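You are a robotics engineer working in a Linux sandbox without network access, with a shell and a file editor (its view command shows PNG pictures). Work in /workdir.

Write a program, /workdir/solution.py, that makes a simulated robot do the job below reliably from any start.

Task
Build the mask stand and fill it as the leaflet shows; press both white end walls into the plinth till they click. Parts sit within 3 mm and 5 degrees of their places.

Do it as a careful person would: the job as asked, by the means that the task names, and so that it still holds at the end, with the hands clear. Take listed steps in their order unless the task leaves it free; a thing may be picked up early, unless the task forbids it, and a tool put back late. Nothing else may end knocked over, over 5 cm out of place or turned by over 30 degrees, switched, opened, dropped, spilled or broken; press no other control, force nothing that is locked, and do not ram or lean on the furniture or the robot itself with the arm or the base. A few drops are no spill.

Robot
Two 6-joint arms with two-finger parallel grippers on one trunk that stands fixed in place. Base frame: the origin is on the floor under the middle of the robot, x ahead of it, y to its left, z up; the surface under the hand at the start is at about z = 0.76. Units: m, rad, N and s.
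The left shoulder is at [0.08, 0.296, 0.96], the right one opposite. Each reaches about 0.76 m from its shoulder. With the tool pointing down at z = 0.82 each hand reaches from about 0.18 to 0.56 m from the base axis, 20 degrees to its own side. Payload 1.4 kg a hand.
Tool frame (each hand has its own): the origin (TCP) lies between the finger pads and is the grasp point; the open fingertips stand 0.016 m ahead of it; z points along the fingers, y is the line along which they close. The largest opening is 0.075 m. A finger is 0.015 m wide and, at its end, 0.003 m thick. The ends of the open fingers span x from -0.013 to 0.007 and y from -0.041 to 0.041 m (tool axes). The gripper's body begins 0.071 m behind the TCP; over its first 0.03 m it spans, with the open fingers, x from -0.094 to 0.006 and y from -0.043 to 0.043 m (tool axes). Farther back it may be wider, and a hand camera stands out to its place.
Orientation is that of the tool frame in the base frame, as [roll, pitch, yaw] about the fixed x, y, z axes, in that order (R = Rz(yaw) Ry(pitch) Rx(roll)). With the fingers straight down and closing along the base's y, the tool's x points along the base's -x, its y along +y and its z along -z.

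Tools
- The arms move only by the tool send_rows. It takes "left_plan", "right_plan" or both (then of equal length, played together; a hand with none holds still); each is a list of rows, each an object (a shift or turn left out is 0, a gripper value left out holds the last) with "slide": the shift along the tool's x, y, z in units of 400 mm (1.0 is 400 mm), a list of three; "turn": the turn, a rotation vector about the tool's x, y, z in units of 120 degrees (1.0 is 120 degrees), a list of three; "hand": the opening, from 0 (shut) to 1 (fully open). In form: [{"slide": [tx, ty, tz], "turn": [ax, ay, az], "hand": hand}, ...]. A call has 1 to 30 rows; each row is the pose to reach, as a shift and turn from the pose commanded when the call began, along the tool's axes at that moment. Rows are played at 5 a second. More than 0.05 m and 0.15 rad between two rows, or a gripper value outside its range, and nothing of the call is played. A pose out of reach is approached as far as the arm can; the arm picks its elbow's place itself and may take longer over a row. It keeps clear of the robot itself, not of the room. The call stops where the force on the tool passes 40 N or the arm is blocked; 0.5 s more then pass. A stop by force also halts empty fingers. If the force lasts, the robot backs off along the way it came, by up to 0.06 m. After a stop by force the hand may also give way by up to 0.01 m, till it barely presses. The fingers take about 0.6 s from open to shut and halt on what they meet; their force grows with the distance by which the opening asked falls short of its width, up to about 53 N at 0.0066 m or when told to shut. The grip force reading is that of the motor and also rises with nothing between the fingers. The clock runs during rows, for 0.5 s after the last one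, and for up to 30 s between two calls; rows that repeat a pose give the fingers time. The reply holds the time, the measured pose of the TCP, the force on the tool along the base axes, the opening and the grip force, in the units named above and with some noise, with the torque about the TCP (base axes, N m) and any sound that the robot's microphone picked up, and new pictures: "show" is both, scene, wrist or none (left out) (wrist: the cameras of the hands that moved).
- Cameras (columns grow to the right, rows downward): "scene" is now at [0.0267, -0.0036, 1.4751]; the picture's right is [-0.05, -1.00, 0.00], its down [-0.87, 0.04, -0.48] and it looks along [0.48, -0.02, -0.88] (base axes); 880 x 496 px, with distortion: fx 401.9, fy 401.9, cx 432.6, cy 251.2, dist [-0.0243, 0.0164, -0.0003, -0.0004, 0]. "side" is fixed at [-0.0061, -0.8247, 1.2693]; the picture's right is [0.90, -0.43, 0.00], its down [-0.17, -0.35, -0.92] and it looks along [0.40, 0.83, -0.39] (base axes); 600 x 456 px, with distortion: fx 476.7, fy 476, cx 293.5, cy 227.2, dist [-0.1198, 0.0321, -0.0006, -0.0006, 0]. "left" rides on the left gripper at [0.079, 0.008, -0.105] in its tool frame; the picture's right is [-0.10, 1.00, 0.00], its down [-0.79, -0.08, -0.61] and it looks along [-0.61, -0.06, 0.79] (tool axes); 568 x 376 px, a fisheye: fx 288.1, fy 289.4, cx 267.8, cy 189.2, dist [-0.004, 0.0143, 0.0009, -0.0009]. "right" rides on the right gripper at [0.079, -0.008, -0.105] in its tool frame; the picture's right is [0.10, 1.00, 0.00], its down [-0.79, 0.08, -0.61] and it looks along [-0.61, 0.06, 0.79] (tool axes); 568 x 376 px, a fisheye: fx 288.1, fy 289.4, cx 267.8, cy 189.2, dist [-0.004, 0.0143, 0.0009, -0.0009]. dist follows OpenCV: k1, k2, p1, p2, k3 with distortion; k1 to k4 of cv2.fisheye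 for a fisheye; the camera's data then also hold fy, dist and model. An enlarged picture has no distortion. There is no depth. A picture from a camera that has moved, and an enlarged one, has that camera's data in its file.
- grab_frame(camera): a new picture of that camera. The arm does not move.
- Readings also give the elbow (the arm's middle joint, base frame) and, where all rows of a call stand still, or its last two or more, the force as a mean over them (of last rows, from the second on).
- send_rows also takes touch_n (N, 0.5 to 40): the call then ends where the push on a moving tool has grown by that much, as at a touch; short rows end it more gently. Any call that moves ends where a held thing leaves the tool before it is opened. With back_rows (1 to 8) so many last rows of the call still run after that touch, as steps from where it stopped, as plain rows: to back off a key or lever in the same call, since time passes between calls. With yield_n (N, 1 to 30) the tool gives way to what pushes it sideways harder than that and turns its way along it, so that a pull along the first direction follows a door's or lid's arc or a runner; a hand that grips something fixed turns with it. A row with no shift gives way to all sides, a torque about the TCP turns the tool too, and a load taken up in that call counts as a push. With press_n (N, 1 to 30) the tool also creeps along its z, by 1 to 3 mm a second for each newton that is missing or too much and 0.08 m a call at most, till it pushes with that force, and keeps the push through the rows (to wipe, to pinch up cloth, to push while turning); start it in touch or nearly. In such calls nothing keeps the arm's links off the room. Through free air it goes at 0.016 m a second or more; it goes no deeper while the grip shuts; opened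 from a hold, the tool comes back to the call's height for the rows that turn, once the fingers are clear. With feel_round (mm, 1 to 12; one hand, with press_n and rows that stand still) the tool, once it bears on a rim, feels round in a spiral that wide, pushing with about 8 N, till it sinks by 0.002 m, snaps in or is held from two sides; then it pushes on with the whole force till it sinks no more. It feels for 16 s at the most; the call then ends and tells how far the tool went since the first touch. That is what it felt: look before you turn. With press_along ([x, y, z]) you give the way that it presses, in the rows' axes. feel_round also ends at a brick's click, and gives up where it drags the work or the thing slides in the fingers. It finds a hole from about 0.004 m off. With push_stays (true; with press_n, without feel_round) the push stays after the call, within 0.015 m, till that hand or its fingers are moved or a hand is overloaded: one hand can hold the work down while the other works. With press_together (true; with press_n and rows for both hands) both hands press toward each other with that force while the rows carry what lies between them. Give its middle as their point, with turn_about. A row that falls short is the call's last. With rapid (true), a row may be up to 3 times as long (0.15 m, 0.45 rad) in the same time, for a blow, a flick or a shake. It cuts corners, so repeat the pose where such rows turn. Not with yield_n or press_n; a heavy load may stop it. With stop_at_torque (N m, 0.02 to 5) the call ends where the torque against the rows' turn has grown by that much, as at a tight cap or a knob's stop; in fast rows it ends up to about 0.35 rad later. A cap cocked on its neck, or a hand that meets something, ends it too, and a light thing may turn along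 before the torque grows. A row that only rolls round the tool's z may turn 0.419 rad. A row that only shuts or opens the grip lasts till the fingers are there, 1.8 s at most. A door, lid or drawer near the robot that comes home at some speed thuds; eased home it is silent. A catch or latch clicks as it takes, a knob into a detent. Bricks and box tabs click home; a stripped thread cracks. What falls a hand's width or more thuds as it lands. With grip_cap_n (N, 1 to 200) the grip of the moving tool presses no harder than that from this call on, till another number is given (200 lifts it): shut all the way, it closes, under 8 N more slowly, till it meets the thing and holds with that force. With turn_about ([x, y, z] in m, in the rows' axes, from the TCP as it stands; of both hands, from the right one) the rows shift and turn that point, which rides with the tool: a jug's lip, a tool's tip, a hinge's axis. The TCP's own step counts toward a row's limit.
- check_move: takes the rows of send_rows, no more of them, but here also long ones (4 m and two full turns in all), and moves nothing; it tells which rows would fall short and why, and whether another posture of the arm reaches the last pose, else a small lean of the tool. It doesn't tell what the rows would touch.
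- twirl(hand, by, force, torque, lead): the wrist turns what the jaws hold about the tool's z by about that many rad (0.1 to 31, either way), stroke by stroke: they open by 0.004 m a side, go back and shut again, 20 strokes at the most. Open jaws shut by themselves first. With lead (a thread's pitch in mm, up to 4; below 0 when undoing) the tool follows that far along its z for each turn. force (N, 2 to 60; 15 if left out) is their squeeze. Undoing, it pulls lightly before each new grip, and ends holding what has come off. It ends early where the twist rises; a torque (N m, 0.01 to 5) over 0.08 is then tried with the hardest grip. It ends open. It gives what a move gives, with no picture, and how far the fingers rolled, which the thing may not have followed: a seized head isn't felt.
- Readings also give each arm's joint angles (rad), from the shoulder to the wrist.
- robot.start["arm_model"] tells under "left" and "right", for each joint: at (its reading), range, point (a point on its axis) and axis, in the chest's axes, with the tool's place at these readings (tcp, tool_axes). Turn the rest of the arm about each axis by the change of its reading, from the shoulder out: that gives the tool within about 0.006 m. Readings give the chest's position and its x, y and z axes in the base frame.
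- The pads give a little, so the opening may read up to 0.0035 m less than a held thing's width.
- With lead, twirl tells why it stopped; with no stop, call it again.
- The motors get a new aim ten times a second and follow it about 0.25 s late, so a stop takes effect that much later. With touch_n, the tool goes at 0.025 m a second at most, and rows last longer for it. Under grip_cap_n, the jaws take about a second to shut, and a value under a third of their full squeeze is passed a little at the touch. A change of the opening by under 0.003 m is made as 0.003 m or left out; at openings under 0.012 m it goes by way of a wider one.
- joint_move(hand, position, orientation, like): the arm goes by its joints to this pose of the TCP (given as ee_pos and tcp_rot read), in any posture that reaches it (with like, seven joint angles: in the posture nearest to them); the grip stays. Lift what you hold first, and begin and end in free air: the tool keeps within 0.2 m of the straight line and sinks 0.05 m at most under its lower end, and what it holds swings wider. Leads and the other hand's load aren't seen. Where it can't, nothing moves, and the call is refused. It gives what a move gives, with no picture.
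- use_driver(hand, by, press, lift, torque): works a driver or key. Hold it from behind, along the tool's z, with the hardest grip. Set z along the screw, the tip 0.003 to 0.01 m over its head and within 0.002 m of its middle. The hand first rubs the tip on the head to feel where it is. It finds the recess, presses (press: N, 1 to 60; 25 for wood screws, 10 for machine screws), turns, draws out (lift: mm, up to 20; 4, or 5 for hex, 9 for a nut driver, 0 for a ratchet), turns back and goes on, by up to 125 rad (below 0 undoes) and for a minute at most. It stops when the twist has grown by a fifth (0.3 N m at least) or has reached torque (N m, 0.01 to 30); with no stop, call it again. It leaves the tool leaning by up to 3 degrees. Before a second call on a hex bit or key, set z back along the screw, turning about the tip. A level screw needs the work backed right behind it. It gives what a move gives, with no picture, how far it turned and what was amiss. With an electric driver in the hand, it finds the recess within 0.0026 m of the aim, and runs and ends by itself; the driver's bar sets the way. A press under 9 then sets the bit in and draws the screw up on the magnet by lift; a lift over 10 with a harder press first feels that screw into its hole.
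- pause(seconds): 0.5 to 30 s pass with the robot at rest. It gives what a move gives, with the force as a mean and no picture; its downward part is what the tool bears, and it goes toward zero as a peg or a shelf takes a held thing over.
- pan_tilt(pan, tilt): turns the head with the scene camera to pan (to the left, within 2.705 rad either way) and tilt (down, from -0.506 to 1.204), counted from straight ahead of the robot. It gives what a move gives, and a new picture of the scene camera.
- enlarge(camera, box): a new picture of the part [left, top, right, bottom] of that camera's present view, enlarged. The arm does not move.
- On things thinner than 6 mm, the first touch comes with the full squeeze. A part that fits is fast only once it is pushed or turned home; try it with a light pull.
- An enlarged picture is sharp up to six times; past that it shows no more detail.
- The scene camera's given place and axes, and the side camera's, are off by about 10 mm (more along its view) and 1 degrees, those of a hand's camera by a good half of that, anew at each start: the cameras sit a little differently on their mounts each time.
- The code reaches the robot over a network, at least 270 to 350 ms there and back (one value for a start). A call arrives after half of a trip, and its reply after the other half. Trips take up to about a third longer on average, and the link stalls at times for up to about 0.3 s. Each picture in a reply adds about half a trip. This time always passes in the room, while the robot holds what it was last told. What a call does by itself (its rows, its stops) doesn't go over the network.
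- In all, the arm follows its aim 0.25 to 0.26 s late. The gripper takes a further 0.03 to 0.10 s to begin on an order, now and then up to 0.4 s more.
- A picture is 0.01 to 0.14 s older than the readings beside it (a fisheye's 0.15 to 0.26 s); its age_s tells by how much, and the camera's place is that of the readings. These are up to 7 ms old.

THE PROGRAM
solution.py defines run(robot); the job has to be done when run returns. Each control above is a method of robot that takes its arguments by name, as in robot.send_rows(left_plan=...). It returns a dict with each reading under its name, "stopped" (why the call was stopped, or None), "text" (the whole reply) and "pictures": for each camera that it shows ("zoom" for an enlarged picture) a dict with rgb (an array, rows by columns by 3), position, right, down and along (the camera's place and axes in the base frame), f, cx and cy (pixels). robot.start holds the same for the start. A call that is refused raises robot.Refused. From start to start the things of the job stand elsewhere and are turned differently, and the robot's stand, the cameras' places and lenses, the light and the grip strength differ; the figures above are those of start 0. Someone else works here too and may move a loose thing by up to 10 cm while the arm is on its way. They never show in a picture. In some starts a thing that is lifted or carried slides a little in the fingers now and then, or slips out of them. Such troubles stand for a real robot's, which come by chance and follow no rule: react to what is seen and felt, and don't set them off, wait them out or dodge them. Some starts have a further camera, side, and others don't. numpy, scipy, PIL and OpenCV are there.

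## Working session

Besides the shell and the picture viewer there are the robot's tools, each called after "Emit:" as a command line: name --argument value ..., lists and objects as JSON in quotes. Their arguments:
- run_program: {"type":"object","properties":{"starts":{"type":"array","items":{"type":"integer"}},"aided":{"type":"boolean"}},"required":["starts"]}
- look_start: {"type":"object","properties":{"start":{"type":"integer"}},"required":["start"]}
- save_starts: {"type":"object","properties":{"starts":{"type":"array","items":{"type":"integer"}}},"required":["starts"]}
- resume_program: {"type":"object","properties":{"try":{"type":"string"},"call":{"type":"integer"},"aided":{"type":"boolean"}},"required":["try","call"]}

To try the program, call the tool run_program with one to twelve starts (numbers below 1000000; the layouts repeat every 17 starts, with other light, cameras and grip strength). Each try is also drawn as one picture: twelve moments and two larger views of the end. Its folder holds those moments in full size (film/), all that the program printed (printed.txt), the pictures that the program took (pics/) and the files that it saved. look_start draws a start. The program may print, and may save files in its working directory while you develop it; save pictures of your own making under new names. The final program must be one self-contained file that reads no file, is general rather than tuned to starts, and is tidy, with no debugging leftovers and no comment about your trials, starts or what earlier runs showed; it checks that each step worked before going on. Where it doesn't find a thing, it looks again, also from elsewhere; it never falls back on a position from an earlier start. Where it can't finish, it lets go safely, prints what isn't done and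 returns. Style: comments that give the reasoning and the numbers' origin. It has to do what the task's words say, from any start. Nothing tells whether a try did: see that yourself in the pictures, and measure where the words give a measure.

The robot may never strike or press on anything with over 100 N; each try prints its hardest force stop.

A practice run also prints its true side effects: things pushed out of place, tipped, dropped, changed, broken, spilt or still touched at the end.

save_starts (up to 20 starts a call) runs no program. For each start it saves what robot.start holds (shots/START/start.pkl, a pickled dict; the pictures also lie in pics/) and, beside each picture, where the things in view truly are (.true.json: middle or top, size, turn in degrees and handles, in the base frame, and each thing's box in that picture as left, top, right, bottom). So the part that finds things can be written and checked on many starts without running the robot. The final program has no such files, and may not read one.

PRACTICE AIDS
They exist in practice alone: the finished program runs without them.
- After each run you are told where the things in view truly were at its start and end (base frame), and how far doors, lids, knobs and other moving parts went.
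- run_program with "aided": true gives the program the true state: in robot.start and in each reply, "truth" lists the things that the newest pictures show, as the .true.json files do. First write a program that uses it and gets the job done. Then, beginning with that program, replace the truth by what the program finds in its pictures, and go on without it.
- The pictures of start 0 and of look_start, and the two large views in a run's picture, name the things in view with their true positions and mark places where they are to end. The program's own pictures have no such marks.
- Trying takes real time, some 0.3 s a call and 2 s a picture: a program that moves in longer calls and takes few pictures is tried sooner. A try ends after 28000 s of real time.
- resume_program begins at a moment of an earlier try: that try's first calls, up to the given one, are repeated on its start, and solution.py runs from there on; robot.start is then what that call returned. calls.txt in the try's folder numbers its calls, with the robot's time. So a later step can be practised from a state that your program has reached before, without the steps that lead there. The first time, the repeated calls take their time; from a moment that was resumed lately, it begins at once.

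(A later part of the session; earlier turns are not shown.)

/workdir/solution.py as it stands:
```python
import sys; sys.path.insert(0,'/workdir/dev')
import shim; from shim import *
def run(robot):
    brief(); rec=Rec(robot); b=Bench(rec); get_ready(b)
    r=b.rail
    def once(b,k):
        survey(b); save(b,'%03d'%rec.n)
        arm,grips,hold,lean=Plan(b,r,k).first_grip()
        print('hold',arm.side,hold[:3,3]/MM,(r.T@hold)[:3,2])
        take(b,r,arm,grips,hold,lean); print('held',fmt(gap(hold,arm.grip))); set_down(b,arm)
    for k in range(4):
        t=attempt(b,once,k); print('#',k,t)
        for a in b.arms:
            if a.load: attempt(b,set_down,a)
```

View /workdir/v/a.png

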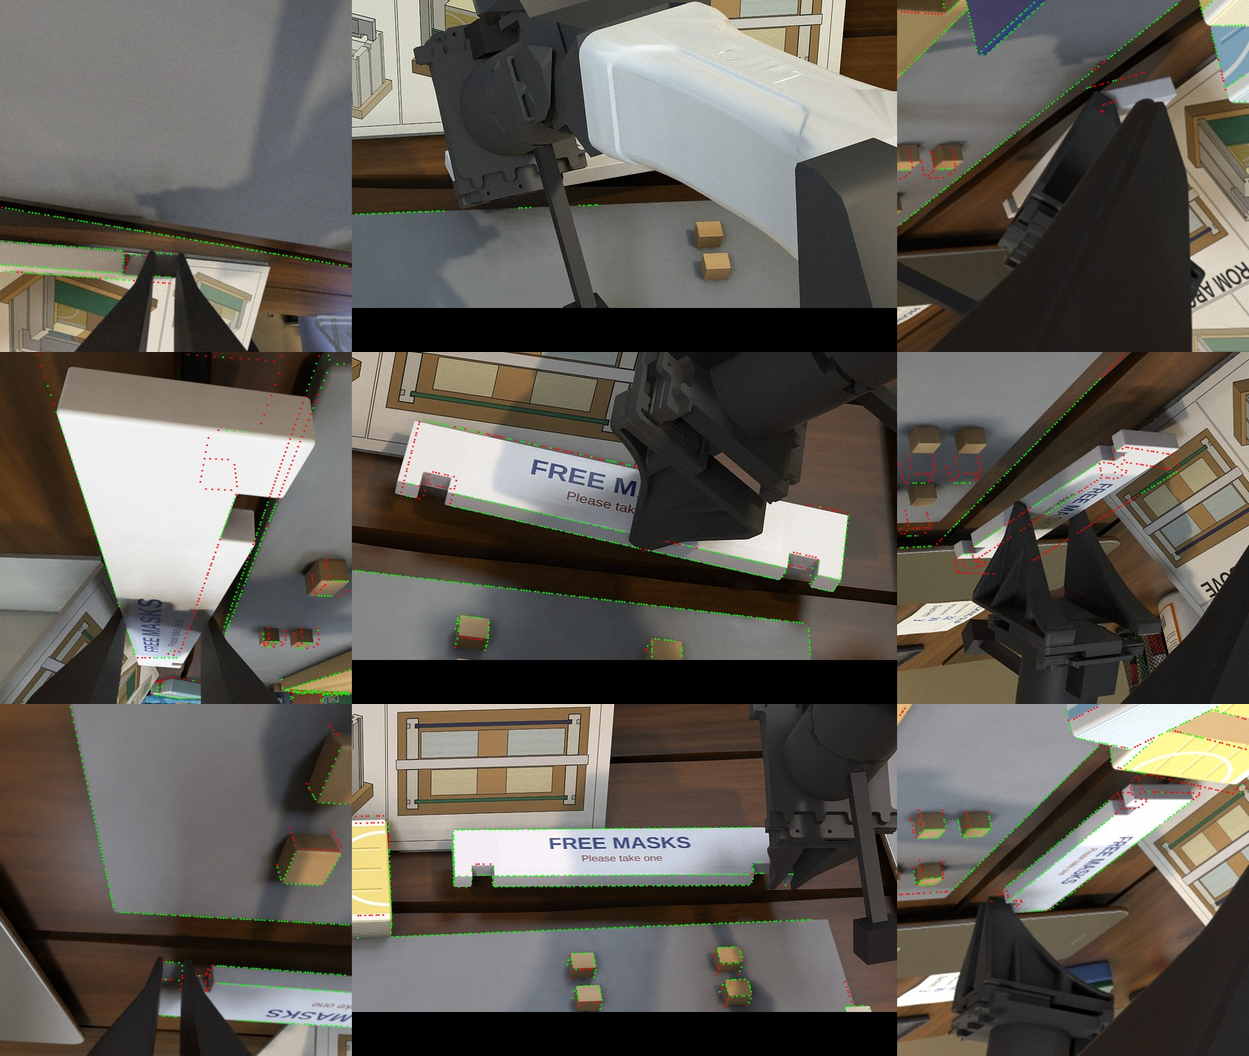

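```bash
cd /workdir; ls; wc -l src/*.py; cat dev/flow.py; cat dev/build.py
```

```text
dev
pics
runs
shots
solution.py
src
src_bak_063
start0
v
   113 src/10_geometry.py
    85 src/20_kinematics.py
   145 src/30_shapes.py
    51 src/35_parts.py
   275 src/40_vision.py
    81 src/50_clearance.py
   245 src/55_search.py
   243 src/60_arm.py
   126 src/65_route.py
   303 src/70_bench.py
   252 src/80_grips.py
   127 src/85_survey.py
   347 src/87_fingertips.py
   395 src/90_steps.py
    80 src/99_run.py
  2868 total
import sys; sys.path.insert(0,'/workdir/dev')
import shim; from shim import *
def run(robot): full(robot)
"""python3 dev/build.py [out]: one file from src; lines that are bare debug prints are dropped"""
import glob,re,sys
s=''.join(open(f).read() for f in sorted(glob.glob('/workdir/src/*.py')))
s=re.sub(r'(?m)^ *print\("[a-z]+", .*\n','',s)
open(sys.argv[1] if len(sys.argv)>1 else '/workdir/solution.py','w').write(s)
print(len(s.split('\n')),'lines')
```

```bash
cd /workdir; cat src/90_steps.py
```

```text
# -------------------------------------------------------- taking and fitting

GENTLE_GRIP = 20  # N: neither crushes a bundle nor bends a panel edge to edge
TOLERANCE = 3 * MM  # as the task gives it


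def reach_for(bench, arm, part, closing, opening):
    """Bring the open fingers round a part, correcting by the hand's camera."""
    bench.travel(arm, way_out(arm, part.T @ closing, opening, bench.obstacles(arm), 0.065),
                 opening)
    bench.confirm(arm, part)
    # A part that lies flat is felt for with the fingertips on the floor. They
    # wait 4 mm over it and come along their own axis, so as not to land on it.
    flat = abs(part.T[2, 0]) > 0.7 and not bench.holder(part)
    hover = closing @ at(z=-(part.shape.size[0] + 0.004) / abs(closing[0, 2]) if flat else 0)
    arm.glide(part.T @ hover, 0.008)
    bench.confirm(arm, part)
    for allowed in (0.6, 0.8, 1.2) if flat else (1.5,):
        if apart(arm.hand, part.T @ hover)[0] > allowed * MM:
            arm.glide(part.T @ hover)
    aim = at(z=-0.002) @ part.T @ closing
    for _ in range(3 * flat):
        arm.follow(arm.joints(line(arm.hand, aim, 0.002, 0.01)), tremor=1.5, free=False)
        short = gap(part.T @ closing, arm.hand)[2]
        print("floor", gap(part.T @ closing, arm.hand)[:3] / MM)
        if short < MM:
            break
        aim = at(z=-min(short, 0.005)) @ aim


def shut_on(bench, arm, part, hold):
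    """Shut the fingers on a part and make sure that they hold it. The pads
    bring it into their plane; within that, it stays as it was met."""
    off = gap(at(), inverse(part.T @ hold) @ arm.hand) * [1, 0, 1, 0, 1, 0]
    arm.grip = hold @ nudged(at(), off)
    gentle = part in bench.bundles or part in bench.panels and arm.width > 0.01
    for _ in range(2):
        with suppress(Trouble):  # a part that rocks may halt them
            arm.set_opening(0, grip_cap_n=GENTLE_GRIP if gentle else 200)
            break
    arm.note(bench.robot.call("pause", seconds=0.8))
    if not arm.holds():
        raise Trouble(f"the fingers missed the {part.name}")
    arm.load, part.T = part, arm.hand @ inverse(arm.grip)


def draw_into_line(arm, part, hold, lean):
    """Tip a bundle into line with a leaning hand, 4 degrees at a time, and
    narrow the fingers as it comes. Shut at once, they would squirt it out."""
    angles = np.linspace(0, lean, abs(lean) // 4 + 1)
    for angle, T in [(angle, tipped(part, angle)) for angle in angles]:
        with suppress(Trouble):  # the robot may take its rocking for a loss
            arm.creep(arm.joints([T @ leaning(hold, lean - angle)]))
            arm.set_opening(span(part, lean - angle) + 6 * MM)
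        part.T = T


def span(part, lean):
    """The opening that a leaning hand needs for a part, at a grip of middling depth."""
    return part.shape.size[0] + 0.045 * abs(lean * DEG)


def close_on(bench, arm, part, grips, hold):
    arm.width, arm.play_room = grips.width, grips.play
    shut_on(bench, arm, part, hold)


def look_at_load(bench, arm):
    if not any(bench.look(arm, [], arm.load.corners, loose).shows(arm.load, 0.6)
               for loose in (2, 8)):
        raise Trouble(f"the {arm.load.name} can't be seen in the hand")


def take(bench, part, arm, grips, hold, lean):
    closing = leaning(hold, lean)
    bench.park(bench.other(arm))
    opening = roomiest_opening(at(z=0.012 * (part.T[2, 2] < 0.7)) @ part.T @ closing,
                               span(part, lean) if lean else grips.width,
                               bench.obstacles(arm, [part]), grips.play)
    reach_for(bench, arm, part, closing, opening)
    part.origin = part.T
    if lean:
        draw_into_line(arm, part, hold, lean)
    close_on(bench, arm, part, grips, hold)
    if not bench.on_plinth(part):
        # 30 mm clears the 16 mm blocks that parts stand between.
        arm.glide(shifted(arm.hand, 0.03 * Z), 0.005, tremor=1.5)
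    look_at_load(bench, arm)
    if apart(arm.grip, hold)[0] > 0.009 and not lean:
        set_down(bench, arm)
        raise Trouble(f"the {part.name} slid in the fingers")


def open_up(bench, arm):
    part, arm.load = arm.load, None
    arm.set_opening(roomiest_opening(arm.hand, arm.width, bench.obstacles(arm, [part]),
                                     arm.play_room))


def let_go(bench, arm):
    if arm.load:
        open_up(bench, arm)
    away = way_out(arm, arm.hand, arm.opening, bench.obstacles(arm), 0.06)
    arm.creep(arm.joints(line(arm.hand, away, 0.006, 0.02)))


def set_down(bench, arm):
    """Lower the held part onto the spot that it was taken from, and let go."""
    arm.glide(at(z=-0.002) @ arm.load.origin @ arm.grip, 0.004, tremor=1.5, free=False)
    arm.load.T = arm.load.origin
    let_go(bench, arm)


def hand_over(bench, plan, giver, hold, meeting):
    part, taker = giver.load, bench.other(giver)
    lift_clear(bench, giver)
    print("handover", giver.side, meeting[:3, 3], meeting[:3, 2], hold[:3, 3] / MM)
    bench.park(taker)
    bench.travel(giver, meeting @ giver.grip)
    look_at_load(bench, giver)
    reach_for(bench, taker, part, hold, plan.fine.width + 2 * plan.fine.play)
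    close_on(bench, taker, part, plan.fine, hold)
    let_go(bench, giver)
    bench.park(giver)
    look_at_load(bench, taker)


def foot_of(part, goal):
    """Where the two ends of a part's foot are, less where they should be."""
    ends = np.outer([-1, 1], Y) * part.shape.high[1]
    return apply(inverse(goal) @ part.T, ends) - ends


def look_at_stand(bench, arm, loose=1):
    """See the held part and the stand together. Tells whether both showed."""
    for loose in (loose, 4):
        fit = bench.look(arm, [bench.plinth], bench.with_plinth(arm.load), loose)
        if fit.shows(arm.load) and fit.shows(bench.plinth):
            return True
    return False


def bring(bench, arm, way, touching=False):
    """Move the held part through poses that are given in the plinth's frame.
    The catch of a wall springs at a nudge of 1 N, so walls are touched softly."""
    hands = [arm.hand]
    for T in way:
        hands += line(hands[-1], bench.plinth.T @ T @ arm.grip, 0.002, 0.01)
    # On these short ways the elbow may be a little straighter than elsewhere.
    if arm.spare(hands).min() < -0.12:
        raise Trouble(f"the {arm.side} arm can't reach that far")
    if touching and arm.load not in bench.walls:
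        arm.creep(arm.joints(hands[1:]))
    else:
        arm.follow(arm.joints(hands[1:]), tremor=1.5, free=not touching)


def line_up(bench, arm, T):
    """Hover with the part's foot as near to a pose as friction allows: each
    settling lands within about a millimetre, so try a few."""
    for allowed in (0.4, 0.5, 0.6, 0.8, 1.0):
        bring(bench, arm, [T])
        miss = foot_of(arm.load, bench.plinth.T @ T)
        if abs(miss * [1, 0.6, 0]).max() < allowed * MM:
            break


def steer(bench, arm, way):
    """Take a wall's foot through some poses in its slot. Where it is held up,
    the soft arm yields sideways too and wedges it askew. So each miss is made
    up for as if it were sag, which adds up to 2 N a time. Along the slot a
    miss is meant: it keeps the wall against the slot's end."""
    sag = arm.sag.copy()
    try:
        for T in way:
            for _ in range(4):
                bring(bench, arm, [T])
                miss = foot_of(arm.load, bench.plinth.T @ T)
                print("steer", miss.ravel() / MM)
                if (abs(miss) < np.array([1, 5.5, 2]) * MM).all():
                    break
    finally:
        arm.sag = sag


def lift_clear(bench, arm):
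    """If the held part is in the stand, draw it straight up and out."""
    part = arm.load
    now = inverse(bench.plinth.T) @ part.T
    rise = part.place[2, 3] + part.entry + 0.015 - now[2, 3]
    if bench.on_plinth(part) and rise > 0:
        bring(bench, arm, [at(z=rise) @ now], touching=True)


def enter(bench, arm):
    """Carry the held part to the stand and get its foot into the opening.

    A slot has only 0.5 mm of play. So a wall goes in with its nearer corner
    first and 4 mm short of the slot's end. That corner is swept across the
    slot till it drops in, slides up to the end, and the wall is set upright.
    """
    part = arm.load
    end = -np.sign(part.place[0, 1]) * (part in bench.walls)
    corner = at(y=end * part.shape.high[1])

    def lowered(depth, across=0, short=4, tilt=WALL_TILT):
        return (part.place @ at(across * MM, -end * short * MM, part.mouth - depth * MM)
                @ corner @ spin(X, -end * tilt) @ inverse(corner))

    def foot():
        return foot_of(part, bench.plinth.T @ lowered(0, 0, 0, 0))

    def look(loose=1):
        if not look_at_stand(bench, arm, loose):
            raise Trouble(f"the {part.name} and the plinth can't both be seen")

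    lift_clear(bench, arm)
    bench.travel(arm, bench.plinth.T @ at(z=part.entry + 0.02) @ part.place @ arm.grip)
    look(loose=3)
    # The straighter the elbow, the more the hand's height scatters.
    hover = np.interp(arm.q[2], (0.6, 1.5), (7, 3))
    dip = [lowered(-hover), lowered(hover + 3)]
    if end:
        # A corner that bears on the plinth skids the way that the arm yields;
        # friction holds back 40 % of that or more.
        yields = arm.bend(Z, (part.T @ corner)[:3, 3])[1]
        skid = np.clip(0.6 * yields @ part.T[:3, 0] / yields[2], -0.35, 0.35)
        side = np.copysign(1.5, skid)
        dip = [lowered(-hover, -side), lowered(2, -side - 2 * skid),
               lowered(9, 2 * side - 9 * skid)]
        print("skid", round(skid, 2), round(hover))
    bring(bench, arm, [at(z=part.entry - part.mouth + 0.002) @ dip[0]])
    # Should the pictures mislead, later attempts aim a little to each side.
    for aside in ((0, 0), (0, 0), (0, 0), (1, 0), (-1, 0), (0, 1), (0, -1), (2, 0), (-2, 0)):
        way = np.array(dip) @ at(*np.array(aside) * MM)
        look()
        line_up(bench, arm, way[0])
        bring(bench, arm, way[1:], touching=True)
        print("dip", foot().ravel() / MM)
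        if foot()[:, 2].min() < -0.002:
            if end:
                steer(bench, arm, [lowered(6, short=-3.5), lowered(8, short=-3.5, tilt=0)])
            else:
                bring(bench, arm, [lowered(10)], touching=True)
            look()
            print("in", foot().ravel() / MM)
            # A panel that is further off than half its groove's width has missed it.
            if foot()[:, 2].max() < -0.003 and (part not in bench.panels
                                                or abs(foot()[:, 0]).max() < 2.6 * MM):
                return
        bring(bench, arm, [at(z=0.003) @ dip[0]], touching=True)
        if not end and bench.robot.latched < 2:
            raise Trouble(f"the {part.name} has sprung a wall's catch")
    raise Trouble(f"the {part.name} does not go in")


def descend(bench, arm):
    """Lower the held part in stages, so that a jam or a slide in the fingers
    is noticed before the soft arm pushes hard. The hand trails its aim on the
    way down, so each stage aims lower by what the last one fell short."""
    part, lag = arm.load, 0.0
    # Walls are pressed the last bit of the way; bundles are first centred.
    end = at(z=part.drop + 3 * MM * (part in bench.walls + bench.bundles)) @ part.place

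    def height():
        return foot_of(part, bench.plinth.T @ end)[:, 2].mean()

    for _ in range(12):
        if height() < 2 * MM + lag / 3:
            return
        aim = max(height() - 0.028, 0) - lag
        bring(bench, arm, [at(z=aim) @ end], touching=True)
        lag = max(height() - aim, 0)
        look_at_stand(bench, arm)
        print("stage", round(aim / MM), round(lag / MM, 1), foot_of(part, bench.plinth.T @ part.place).ravel() / MM)
        if lag > 0.014:
            break
    if height() > 7 * MM:
        raise Trouble(f"the {part.name} jams")


def misfit(bench, part, views):
    """Fit a part that rests in the stand. Tells how far its middle is off its
    place and how it is turned, in the plinth's axes; None if it doesn't show."""
    cameras = [view.camera for view in views if view.camera is not bench.head]
    priors = [Prior(camera, camera.T, 1, 0.3) for camera in cameras]
    # A bundle stands flat on the plinth; the rest sit in close fits.
    freedom = np.array([(1, 1, 0.1), (0.1, 0.1, 0.5)] if part in bench.bundles
                       else [(0.4, 0.4, 1), (0.5, 0.2, 0.2)])
    for spread in (3 * freedom, 8 * freedom, [8, 4]):
        part.T = bench.plinth.T @ part.place
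        fit = Fit(views, bench.things, bench.things, cameras + [bench.plinth, part],
                  priors + [bench.prior(bench.plinth, 0.5),
                            Prior(part, part.place, *spread, bench.plinth)], 100)
        print("seat", part.name, "%d %.2f" % fit.support(part), gap(part.place, inverse(bench.plinth.T) @ part.T) / np.repeat([MM, DEG], 3))
        if fit.shows(part, 0.6):
            middle = at(*part.shape.middle)
            return gap(part.place @ middle, inverse(bench.plinth.T) @ part.T @ middle)
    return None


def within(miss, far, turned):
    return np.linalg.norm(miss[:3]) < far and np.linalg.norm(miss[3:]) < turned


def centre(bench, arm):
    """A bundle has play all round, so only the hand can put it right. It may
    rock as it is let go, so it is measured with the fingers open. If it is
    off, it is lifted by 2 mm, where nothing drags on it, and moved."""
    part, aim = arm.load, arm.load.place
    for allowed in (1.0, 1.0, 1.3, 1.3, 1.6, np.inf):
        line_up(bench, arm, at(z=0.002) @ aim)
        bring(bench, arm, [at(z=-0.002) @ aim], touching=True)
        open_up(bench, arm)
        reckoned = part.T
        miss = misfit(bench, part, bench.far_views(arm, bench.with_plinth(part)))
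        if miss is None or within(miss, allowed * MM, 2 * allowed * DEG):
            return
        # Part of each miss is chance, so only 70 % of it is made up for.
        aim, part.T = nudged(aim, -0.7 * miss * [1, 1, 0, 0, 0, 1]), reckoned
        shut_on(bench, arm, part, arm.grip)


def check_seat(bench, arm, part, allowed):
    """Measure from all sides how a part sits that has just been let go. If
    it is off by more than allowed, it counts as loose again."""
    near = bench.hand_view(arm)
    bench.locate_hand(arm, near)
    bench.park(arm)
    miss = misfit(bench, part, [near] + bench.far_views(arm, bench.with_plinth(part)))
    if miss is None or not within(miss, allowed, 3.5 * DEG):
        part.ride_on(None)
        raise Trouble(f"the {part.name} does not sit in its place")
    if part not in bench.bundles:
        part.local = part.place  # close fits are truer than the pictures


def get_hold(bench, part, failures):
    """Have the part in a hand that can place it. A grip in which it has
    failed twice is changed, if the other hand can take over."""
    plan = Plan(bench, part, failures)
    arm = bench.holder(part)
    if arm and failures >= 2 and (meeting := plan.meeting(arm)):
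        hand_over(bench, plan, arm, *meeting)
    if not arm:
        if bench.on_plinth(part):
            plan.places = [(place, drop) for place, drop in plan.places if not part.either_way
                           or (bench.plinth.T @ place)[:3, 0] @ part.T[:3, 0] > 0]
        take(bench, part, *plan.first_grip())
    for _ in range(3):
        arm = bench.holder(part)
        # The true grip is a little off the planned one, so be more lenient now.
        costs = plan.placing(arm, arm.grip[None], least_gap=-MM, margin=0.03)
        if costs.min() < np.inf and arm.width == plan.fine.width:
            part.place, part.drop = plan.places[costs.argmin()]
            print("drop", part.drop)
            return arm
        if not (meeting := plan.meeting(arm)):
            break
        hand_over(bench, plan, arm, *meeting)
    raise Trouble(f"no hand gets a good grip on the {part.name}")


def deal_walls(bench):
    """The two walls are alike, so the one farther left goes to the left slot."""
    left, right = bench.walls
    if (all(wall.T is not None and not bench.holder(wall) and not bench.on_plinth(wall)
            for wall in bench.walls) and left.T[1, 3] < right.T[1, 3]):
        left.T, right.T = right.T, left.T


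def install(bench, part, failures):
    survey(bench)
    deal_walls(bench)
    if part.T is None or bench.plinth.T is None:
        raise Trouble(f"the {part.name} or the plinth is not to be seen")
    if part in bench.bundles and not bench.holder(part):
        stand_up(bench, part)
    arm = get_hold(bench, part, failures)
    if (abs(foot_of(part, bench.plinth.T @ part.place)) > (0.008, 0.02, part.mouth - 0.003)).any():
        enter(bench, arm)
    descend(bench, arm)
    # The pictures measure to about a millimetre, so first leave that in hand.
    allowed = TOLERANCE - MM * (failures < 2)
    if part in bench.walls:
        # It is left standing on its catch, up to 3 mm high, to be pressed later.
        allowed += 3 * MM
    elif part in bench.bundles:
        centre(bench, arm)
    part.ride_on(bench.plinth)
    part.local = part.place
    let_go(bench, arm)
    check_seat(bench, arm, part, allowed)
```

```bash
cd /workdir; cat src/70_bench.py src/85_survey.py src/99_run.py
```

```text
# --------------------------------------------------------------- the bench

class Part(Body):
    """A thing on the table. A part of the stand has a place in the plinth's
    frame, and may go in either way round. It clears the stand at `entry`
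    above that place, and meets its close fit at `mouth` (millimetres)."""

    click_force = np.inf  # what it took to click a wall home
    origin = None         # where it was taken from
    drop = 0.0            # how far above its place it is to be let go

    def __init__(self, name, shape, place=None, entry=0, either_way=False, mouth=None):
        super().__init__(name, shape)
        self.place, self.either_way = place, either_way
        self.entry, self.mouth = entry * MM, (mouth or entry) * MM
        self.refuted = []  # poses at which a closer look didn't find it

    @property
    def corners(self):
        ends = np.array(np.meshgrid(*self.shape.bounds.T)).reshape(3, -1).T
        return apply(self.T, ends)


def upright(T, z):
    """The pose stood up straight at a height, facing the same way."""
    return at(*T[:2, 3], z) @ spin(Z, heading(T[:3, 1]) - 90 * DEG)


class Bench:
    """What is known of the things on the table, and the means to look."""

    HAND_BOX = [120, 0, 420, 200]  # the fingers and all that lies ahead of them
    WIDE_BOX = [70, 0, 470, 265]

    def __init__(self, robot):
        self.robot = Listener(robot)
        self.arms = self.left, self.right = [Arm(self.robot, side)
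                                             for side in ("left", "right")]
        self.rng = np.random.default_rng(0)
        self.lens = robot.start["pictures"]["scene"]
        self.head = Body("scene camera", T=camera_pose(self.lens))
        self.board, self.blocks = Part("board", BOARD), Part("blocks", BLOCKS)
        self.leaflet = Part("leaflet", LEAFLET)
        self.leaflet.landmark = False  # its model is rough, and it may get nudged
        self.plinth = Part("plinth", PLINTH)
        self.blocks.carrier, self.blocks.local = self.board, at()
        top = PLINTH_TOP * MM
        self.walls = [Part(f"{side} wall", WALL,
                           at(0, y * MM, SLOT_FLOOR * MM) @ spin(Z, 90 * DEG), 14, True)
                      for side, y in (("left", SLOT_Y), ("right", -SLOT_Y))]
        # The middle grooves begin at the floor of the rail's notch.
        self.panels = [Part(f"{colour} panel", PANELS[colour], at(x * MM, 0, top), 116,
                            mouth=116 if x else 106)
                       for colour, x in (("blue", GROOVE_X), ("orange", 0),
                                         ("green", -GROOVE_X))]
        self.bundles = [Part(f"{colour} bundle", BUNDLES[colour], at(x * MM, 0, top),
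                             entry, True)
                        for colour, x, entry in (("yellow", -GROOVE_X / 2, 62),
                                                 ("blue", GROOVE_X / 2, 116))]
        self.rail = Part("header rail", RAIL, at(z=118 * MM), 20, True, 10)
        self.steps = self.walls, self.panels, self.bundles, [self.rail]
        self.parts = sum(self.steps, [])
        # What is found is left out of later searches, so the things that are
        # hard to mistake or that hide others come first.
        self.search_order = self.panels + self.walls + self.bundles + [self.rail]

    @property
    def things(self):
        every = [self.board, self.blocks, self.plinth, self.leaflet] + self.parts
        return [thing for thing in every if thing.T is not None]

    def other(self, arm):
        return self.left if arm is self.right else self.right

    def holder(self, part):
        return next((arm for arm in self.arms if arm.load is part), None)

    @staticmethod
    def over(base, part):
        """Whether a part's middle is known to be over the plinth or the board."""
        if base.T is None or part.T is None:
            return False
        middle = apply(inverse(base.T) @ part.T, part.shape.middle)
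        return bool((abs(middle[:2]) < base.shape.high[:2]).all())

    def on_plinth(self, part):
        return self.over(self.plinth, part)

    def obstacles(self, arm, but=(), parked=False):
        """All that an arm has to keep clear of; the other arm as well, unless
        that is going to be parked."""
        sets = [Boxes.riding(thing.T, thing.shape.hull) for thing in self.things
                if thing is not arm.load and thing not in but]
        sets.append(Boxes.riding(at(), FIXTURES))
        # Whatever is piled up beside the board is taken to be 160 mm high on
        # its left and 40 mm on its right.
        if self.board.T is not None:
            sets.append(Boxes.riding(self.board.T, corners_of(
                [(-250, 500, 430, 900, -10, 150), (100, 500, -900, -370, -10, 20)])))
        other = self.other(arm)
        if not parked:
            sets.append(other.boxes(other.hand, other.opening))
        return Boxes.join(sets)

    def travel(self, arm, goal, opening=None):
        """Take the hand to a pose by a clear way."""
        # In free air, the hand rests within 20 mm and 3 degrees of its orders.
        if arm.adrift or (np.array(apart(arm.order, arm.read)) > (0.035, 6 * DEG)).any():
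            arm.regain()
        arm.leftover = np.zeros(6)
        route = Route(arm, self.other(arm), goal, self.obstacles(arm),
                      max(arm.opening, opening or 0))
        arm.follow(route.rows(0.03 if arm.load else 0.045), opening=opening)

    def home(self, arm):
        """A pose out of the way and out of the scene camera's view, from which
        the hand's camera looks across the board."""
        side = 1 if arm is self.left else -1
        return (at(0.35, side * 0.47, 1.09 if arm.load else 1.03) @ spin(Z, -side * 25 * DEG)
                @ spin(Y, -45 * DEG) @ spin(Z, -side * 20 * DEG) @ DOWN)

    def parked(self, arm):
        return apart(arm.hand, self.home(arm))[0] < 0.05

    def park(self, arm):
        if not self.parked(arm):
            self.travel(arm, self.home(arm))

    def park_both(self):
        """An arm that the other one hems in gets a second turn."""
        with suppress(Trouble):
            self.park(self.left)
        self.park(self.right)
        self.park(self.left)

    def hand_view(self, arm, box=HAND_BOX):
        reply = self.robot.call("enlarge", camera=arm.side, box=box)
        arm.camera.T = arm.hand @ arm.mount
        view = View(reply["pictures"]["zoom"], arm.camera)
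        other = self.other(arm)
        view.blockers = Boxes.join([
            Boxes.riding(arm.hand, np.vstack([finger_boxes(arm.opening), HAND_BODY])),
            other.boxes(other.hand, other.opening)])
        return view

    def head_view(self, points=None, margin=12):
        """The scene camera's picture, enlarged to fit some points if given."""
        box = ([0, 0, *self.lens["rgb"].shape[1::-1]] if points is None
               else framing(self.lens, self.head.T, points, margin))
        reply = self.robot.call("enlarge", camera="scene", box=box)
        view = View(reply["pictures"]["zoom"], self.head)
        view.blockers = Boxes.join([a.boxes(a.hand, a.opening) for a in self.arms])
        return view

    def far_views(self, arm, points):
        """Views of some points by the scene camera and by the other hand's, if
        that is parked and can tell where it is. It sees the face of a wall
        over its slot, of which the other two see only the edge."""
        views, other = [self.head_view(points)], self.other(arm)
        if self.parked(other):
            view = self.hand_view(other, framing(self.robot.start["pictures"][other.side],
                                                 other.hand @ other.mount, points, 15))
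            views += [view] if self.locate_hand(other, view) else []
        return views

    def board_view(self):
        """The board with a rim round it, a wide one on the far side."""
        return self.head_view(apply(self.board.T, [
            (x, y, z) for x, z in ((-0.19, 0), (0.3, 0.1)) for y in (-0.38, 0.38)]))

    def with_plinth(self, part):
        return np.vstack([part.corners, self.plinth.corners])

    def aim_head(self, view, doubt):
        """Fit the scene camera, which may be off by 10 mm and a degree, and
        with it all known things; these stay on the level they rest on."""
        free = [t for t in self.things if not t.carrier]
        for doubt, tries in ((doubt, 200), (0.2, 30)):
            priors = [self.prior(thing, 7 * doubt) for thing in free]
            fit = Fit([view], self.things, self.things, free + [self.head],
                      priors + [Prior(self.head, self.head.T, 10 * doubt, doubt)], tries)
        return fit

    def calibrate_mount(self, arm, view):
        """Find where the camera sits on the hand, from the open fingers. It
        may be 15 mm off its given place, and 25 mm along its view. The best
        find so far is kept; a true one matches over 80 % of the outline."""
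        view.camera, view.blockers = Body("camera"), None
        camera, fingers = view.camera, Body("fingers", FINGERS, np.eye(4))
        for offset in product((-9, 0, 9), (-9, 0, 9), range(-21, 22, 7)):
            camera.T = arm.given_mount @ at(*np.array(offset) * MM)
            Fit([view], [fingers], [], [camera], [Prior(camera, camera.T, 3, 0.6)], 30)
            share = Fit([view], [fingers], [], [camera],
                        [Prior(camera, arm.given_mount, (6, 6, 10), 0.6)], 0).support()[1]
            if share > arm.mount_match:
                arm.mount_match, arm.mount = share, camera.T
        return arm.mount_match > 0.8

    def locate_hand(self, arm, view):
        """Fit the hand's camera to the things whose poses are known."""
        known = [thing for thing in self.things if not self.holder(thing)]
        guess, best = arm.camera.T, (-1, 0, None)
        mm, deg = arm.calibration.doubt(arm.q)
        for attempt, widen in enumerate((1.3, 3, 2, 2)):
            arm.camera.T = guess if attempt < 2 else best[2]
            Fit([view], known, self.things, [arm.camera],
                [Prior(arm.camera, arm.camera.T, widen * mm, widen * deg)],
                200 if attempt or deg > 1 else 40)
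            fit = Fit([view], known, self.things, [arm.camera],
                      [Prior(arm.camera, arm.camera.T, 2, 0.5)], 16)
            count, share = fit.support()
            if share > best[0] + 0.03 * attempt:
                best = share, count, arm.camera.T
            # True fits find three quarters of their edges or more.
            if best[0] > 0.72 or count < 80:
                break
        share, count, arm.camera.T = best
        return share > 0.4 and count > 80

    def prior(self, thing, loose=1):
        """Where a thing should be now, given where it was last seen."""
        T, slide = thing.T, 2 * loose
        if thing.carrier is self.plinth:
            return Prior(thing, thing.local, 1, 0.7, anchor=self.plinth)
        if thing in (self.plinth, self.board):
            return Prior(thing, upright(T, BOARD_Z), (slide, slide, 0.1), (0.03, 0.03, 1))
        if thing is self.leaflet:
            return Prior(thing, upright(T, TABLE_Z) @ spin(Y, LEAFLET_LEAN), (slide, slide, 0.1),
                         (0.03, 0.1, 1), about=spin(Y, -LEAFLET_LEAN))
        for floor in (BOARD_Z, TABLE_Z, BOARD_Z + PLINTH_TOP * MM):
            if T[2, 2] > 0.997 and abs(T[2, 3] - floor) < 4 * MM:
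                return Prior(thing, upright(T, floor), (slide, slide, 0.3), (0.2, 0.8, 1))
        corners = thing.corners
        lowest = corners[corners[:, 2] < corners[:, 2].min() + 3 * MM]
        low = lowest.mean(0)
        for floor in (BOARD_Z, TABLE_Z):
            if abs(low[2] - floor) < 4 * MM:
                # A thing that is propped up may be so at any angle.
                return Prior(thing, at(z=floor - low[2]) @ T, (slide, slide, 0.5),
                             1.5 if len(lowest) > 2 else 5, about=inverse(T) @ at(*low))
        return Prior(thing, T, slide, 1.5)

    def camera_priors(self, views):
        """The hands' cameras are less sure of their places than the head's."""
        return [Prior(view.camera, view.camera.T, *(
            (0.5, 0.05) if view.camera is self.head else (2, 0.5))) for view in views]

    def load_prior(self, arm, loose, slide):
        """The pads fix a held part's plane; within that plane it can slide."""
        across = abs(arm.grip[:3, 1]) > 0.7
        return Prior(arm.load, inverse(arm.camera.T) @ arm.load.T,
                     np.where(across, 0.7 * loose, slide),
                     np.where(across, slide, 0.5 * loose), arm.camera, at(*arm.grip[:3, 3]))

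    def follow_load(self, arm, views, loose):
        """Look for the held part where it was in the fingers, and then ever
        further off between them. A farther find has to match clearly better."""
        held = arm.camera.T @ inverse(arm.grip @ arm.mount)
        closing = arm.hand[:3, 1]
        down = unit(closing * closing[2] - Z)
        best = -1, held
        for fall, slide in ((0, 1), (0, 4), (8, 5), (16, 5), (24, 5), (32, 5), (-12, 6)):
            arm.load.T = shifted(held, fall * MM * down)
            match = Fit(views, [arm.load], self.things, [arm.load],
                        [self.load_prior(arm, loose, slide)], 20 * slide).agreement()
            if match > best[0] + 0.05:
                best = match, arm.load.T
            if best[0] > 0.83:
                break
        arm.load.T = best[1]

    def look(self, arm, focus=(), points=None, loose=1):
        """Look with the hand's camera, and with the others at the points
        given; update the hand, its load and the things in focus."""
        views = [self.hand_view(arm)]
        if not self.locate_hand(arm, views[0]):
            arm.camera.T = arm.hand @ arm.mount
        if points is not None:
            views += self.far_views(arm, points) if arm.load else [self.head_view(points)]
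        free = [view.camera for view in views] + list(focus)
        priors = self.camera_priors(views) + [self.prior(thing) for thing in focus]
        if arm.load:
            self.follow_load(arm, views, loose)
            free.append(arm.load)
            priors.append(self.load_prior(arm, 1, 1))
        fit = Fit(views, self.things, self.things, free, priors)
        arm.saw_hand_at(arm.camera.T @ inverse(arm.mount), fit.support()[1] > 0.5)
        if arm.load:
            arm.grip = inverse(arm.load.T) @ arm.hand
        return fit

    def confirm(self, arm, part):
        """Look at a part from near by. If it isn't there, it has been moved or
        mistaken, and has to be searched for anew."""
        expected = part.T
        fit = self.look(arm, [part], part.corners)
        count, share = fit.support(part, fit.views[0])
        if not fit.shows(part) or count > 40 and share < 0.3:
            if not self.holder(part) and not self.on_plinth(part):
                part.T, part.refuted = None, part.refuted + [expected]
            raise Trouble(f"the {part.name} is not where it was")


# ---------------------------------------------------------------- surveying

def identify(bench, thing, view):
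    """Search one view for a thing. Its pose is set, or left None."""
    thing.T = None
    board, is_part = bench.board, thing in bench.parts
    rolls = [0, 90 * DEG] if is_part else [LEAFLET_LEAN * (thing is bench.leaflet)]
    near = ((bench.plinth, 0.06) if thing is board
            else None if board.T is None else (board, 0.2 if is_part else 0.3))
    search = Search(view, thing, bench.things, board)
    bodies = [view.camera, bench.plinth, thing]
    before = best = [body.T for body in bodies]
    highest = 0
    for guess in sum((search.candidates(roll, is_part, near, bench.rng) for roll in rolls), []):
        set_poses(bodies, before[:2] + [guess])
        if thing is board:
            fit = bench.aim_head(view, 1)
        else:
            riders = [t for t in bench.things if thing in (t, t.carrier)]
            fit = Fit([view], riders, bench.things, [thing], [bench.prior(thing)])
        (count, share), (odds, hue) = fit.support(), search.judge(thing.T)
        if any(alike(thing.T, T) for T in thing.refuted):
            odds /= 2
        print("cand", thing.name, count, "%.2f %.0f %.2f" % (share, odds, hue), thing.T[:3, 3] / MM, "%.2f" % thing.T[2, 2])
        # Walls and panels come upright in holders on the board. Beside it, the
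        # leaflet's white rim or the wood's grain can pass for one of them, and
        # one that is half hidden can pass for one that leans.
        astray = thing in bench.walls + bench.panels and not (
            bench.over(board, thing) and thing.T[2, 2] > 0.98)
        merit = odds * share * hue * (0.5 if astray else 1)
        # Real finds reach at least a third more than these limits.
        if (count > 45 and share > (0.6 if is_part else 0.45) and hue > 0.3
                and odds > 28 and merit > highest):
            highest, best = merit, [body.T for body in bodies]
    set_poses(bodies, best)
    return highest > 0


def look_at(bench, arm, target):
    """Hold the open hand well above all parts, its camera on a point."""
    bearing = heading(target - arm.chain.shoulder)
    hands = np.array([at(*target) @ spin(Z, bearing + yaw * DEG) @ spin(Y, -tilt * DEG)
                      @ DOWN @ at(0.045, 0, -0.23)
                      for yaw in (0, -25, 25) for tilt in (20, 30, 10, 40, 0)])
    bench.park(bench.other(arm))
    costs = awkwardness(arm, hands, arm.WIDEST, bench.obstacles(arm), 15 * MM)
    if costs.min() == np.inf:
        raise Trouble(f"the {arm.side} hand can't look there")
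    bench.travel(arm, hands[np.argmin(costs + 0.02 * np.arange(len(hands)))], arm.WIDEST)


def find_board(bench):
    """Find the plinth, the board under it and the leaflet behind them; turn
    the head if they are not in view."""
    for aim in (None, (0, 1.0), (0.4, 0.9), (-0.4, 0.9), (0, 0.7)):
        if aim:
            reply = bench.robot.call("pan_tilt", pan=aim[0], tilt=aim[1])
            bench.lens = reply["pictures"]["scene"]
            bench.head.T = camera_pose(bench.lens)
        view = bench.head_view()
        if identify(bench, bench.plinth, view) and identify(bench, bench.board, view):
            identify(bench, bench.leaflet, view)
            return
    raise Trouble("the plinth and its board are not to be seen")


def get_ready(bench):
    """Find everything, and learn how cameras and arms sit in the room."""
    bench.park_both()
    find_board(bench)
    view = bench.board_view()
    bench.aim_head(view, 0.3)
    for part in bench.search_order:
        identify(bench, part, view)
    bench.aim_head(view, 0.2)
    for arm, side in zip(bench.arms, (1, -1)):
        for y in (0.06, 0.14, 0):
            with suppress(Trouble):
                look_at(bench, arm, apply(bench.plinth.T, [0, side * y, 0]))
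                if bench.calibrate_mount(arm, bench.hand_view(arm)):
                    break
        bench.look(arm, [bench.plinth])


def drop_stale(bench, view):
    """Follow the loose things that have shifted, and forget those that are
    gone. What is mostly hidden tells nothing."""
    for thing in [bench.plinth] + bench.parts:
        if thing.T is None or thing.carrier or bench.holder(thing):
            continue
        seen = [t for t in bench.things if thing in (t, t.carrier)]
        for prior in (Prior(thing, thing.T, 0.01, 0.01), bench.prior(thing, 2)):
            fit = Fit([view], seen, bench.things, [thing], [prior])
            count, share = fit.support()
            if count < 30 or fit.shows(thing, 0.6) or share > 0.6 and len(seen) > 1:
                break
        else:
            print("stale", thing.name, count, share)
            thing.T = None


def survey(bench):
    """Bring all poses up to date. What the scene camera can't find is looked
    for with the hands' cameras, along both sides of the board."""
    bench.park_both()
    view = bench.board_view()
    drop_stale(bench, view)

    def search(view):
        for thing in [bench.plinth] + bench.search_order:
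            if thing.local is None:
                identify(bench, thing, view)
        return all(thing.local is not None for thing in [bench.plinth] + bench.parts)

    if search(view):
        return
    for x, y in ((0, -0.3), (0.17, -0.1), (0.17, 0.1), (0.05, 0.28), (-0.1, 0.05), (-0.15, -0.2)):
        arm = bench.left if y > 0 else bench.right
        if arm.load:
            continue
        with suppress(Trouble):
            look_at(bench, arm, apply(bench.board.T, [x, y, 0]))
            bench.look(arm)
            if search(bench.hand_view(arm, bench.WIDE_BOX)):
                return


# ------------------------------------------------------------------ the job

ATTEMPTS = 8  # for each part


def recover(bench, arm):
    """After a mishap: note if the load has left the hand, and free the fingers."""
    arm.note(bench.robot.call("pause", seconds=1.0))
    if arm.adrift:
        arm.regain()
    if arm.load and not arm.holds():
        arm.load.T, arm.load = None, None
    if not arm.load and arm.opening > 2 * MM:
        arm.set_opening(min(arm.opening + 0.012, arm.WIDEST))
    elif arm.load and bench.plinth.T is not None:
        lift_clear(bench, arm)


def attempt(bench, action, *arguments):
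    """Try an action. If it goes wrong, make both arms safe and tell why."""
    try:
        action(bench, *arguments)
    except Trouble as trouble:
        print("trouble", trouble)
        for arm in bench.arms:
            with suppress(Trouble):
                recover(bench, arm)
        return trouble
    return None


def build(bench):
    get_ready(bench)
    # Lying bundles are stood up first, while there are no walls yet to knock.
    attempt(bench, survey)
    for part in bench.bundles:
        attempt(bench, stand_up, part)
    for step in bench.steps:
        failures = Counter()

        def urgency(part):
            """Within a step the order is free. A difficult part waits its
            turn, unless it is in a hand or left in the others' way."""
            return not bench.holder(part), failures[part] - 3 * bench.on_plinth(part)

        while todo := [part for part in step if not part.carrier]:
            part = min(todo, key=urgency)
            if trouble := attempt(bench, install, part, failures[part]):
                failures[part] += 1
                if step is not bench.walls:
                    attempt(bench, click_walls)
                if failures[part] == ATTEMPTS:
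                    raise trouble
        # A catch that is sprung later on gets more tries after each step. In
        # case a pop went unheard, both walls get one more press at the end.
        trouble = attempt(bench, click_walls, step is bench.steps[-1])
        if trouble and any(wall.click_force == np.inf for wall in bench.walls):
            raise trouble


def run(robot):
    bench = Bench(robot)
    try:
        build(bench)
    except Trouble as trouble:
        print(f"Not finished: {trouble}.")
    for arm in bench.arms:
        with suppress(Trouble):
            if arm.load:
                bench.travel(arm, at(z=0.025) @ arm.load.origin @ arm.grip)
                set_down(bench, arm)
    with suppress(Trouble):
        bench.park_both()
    for part in bench.parts:
        if not part.carrier:
            print(f"Not done: the {part.name} is not in its place.")
    if bench.robot.latched < 2:
        print("Not done: not both walls were heard to click and stay so.")
```

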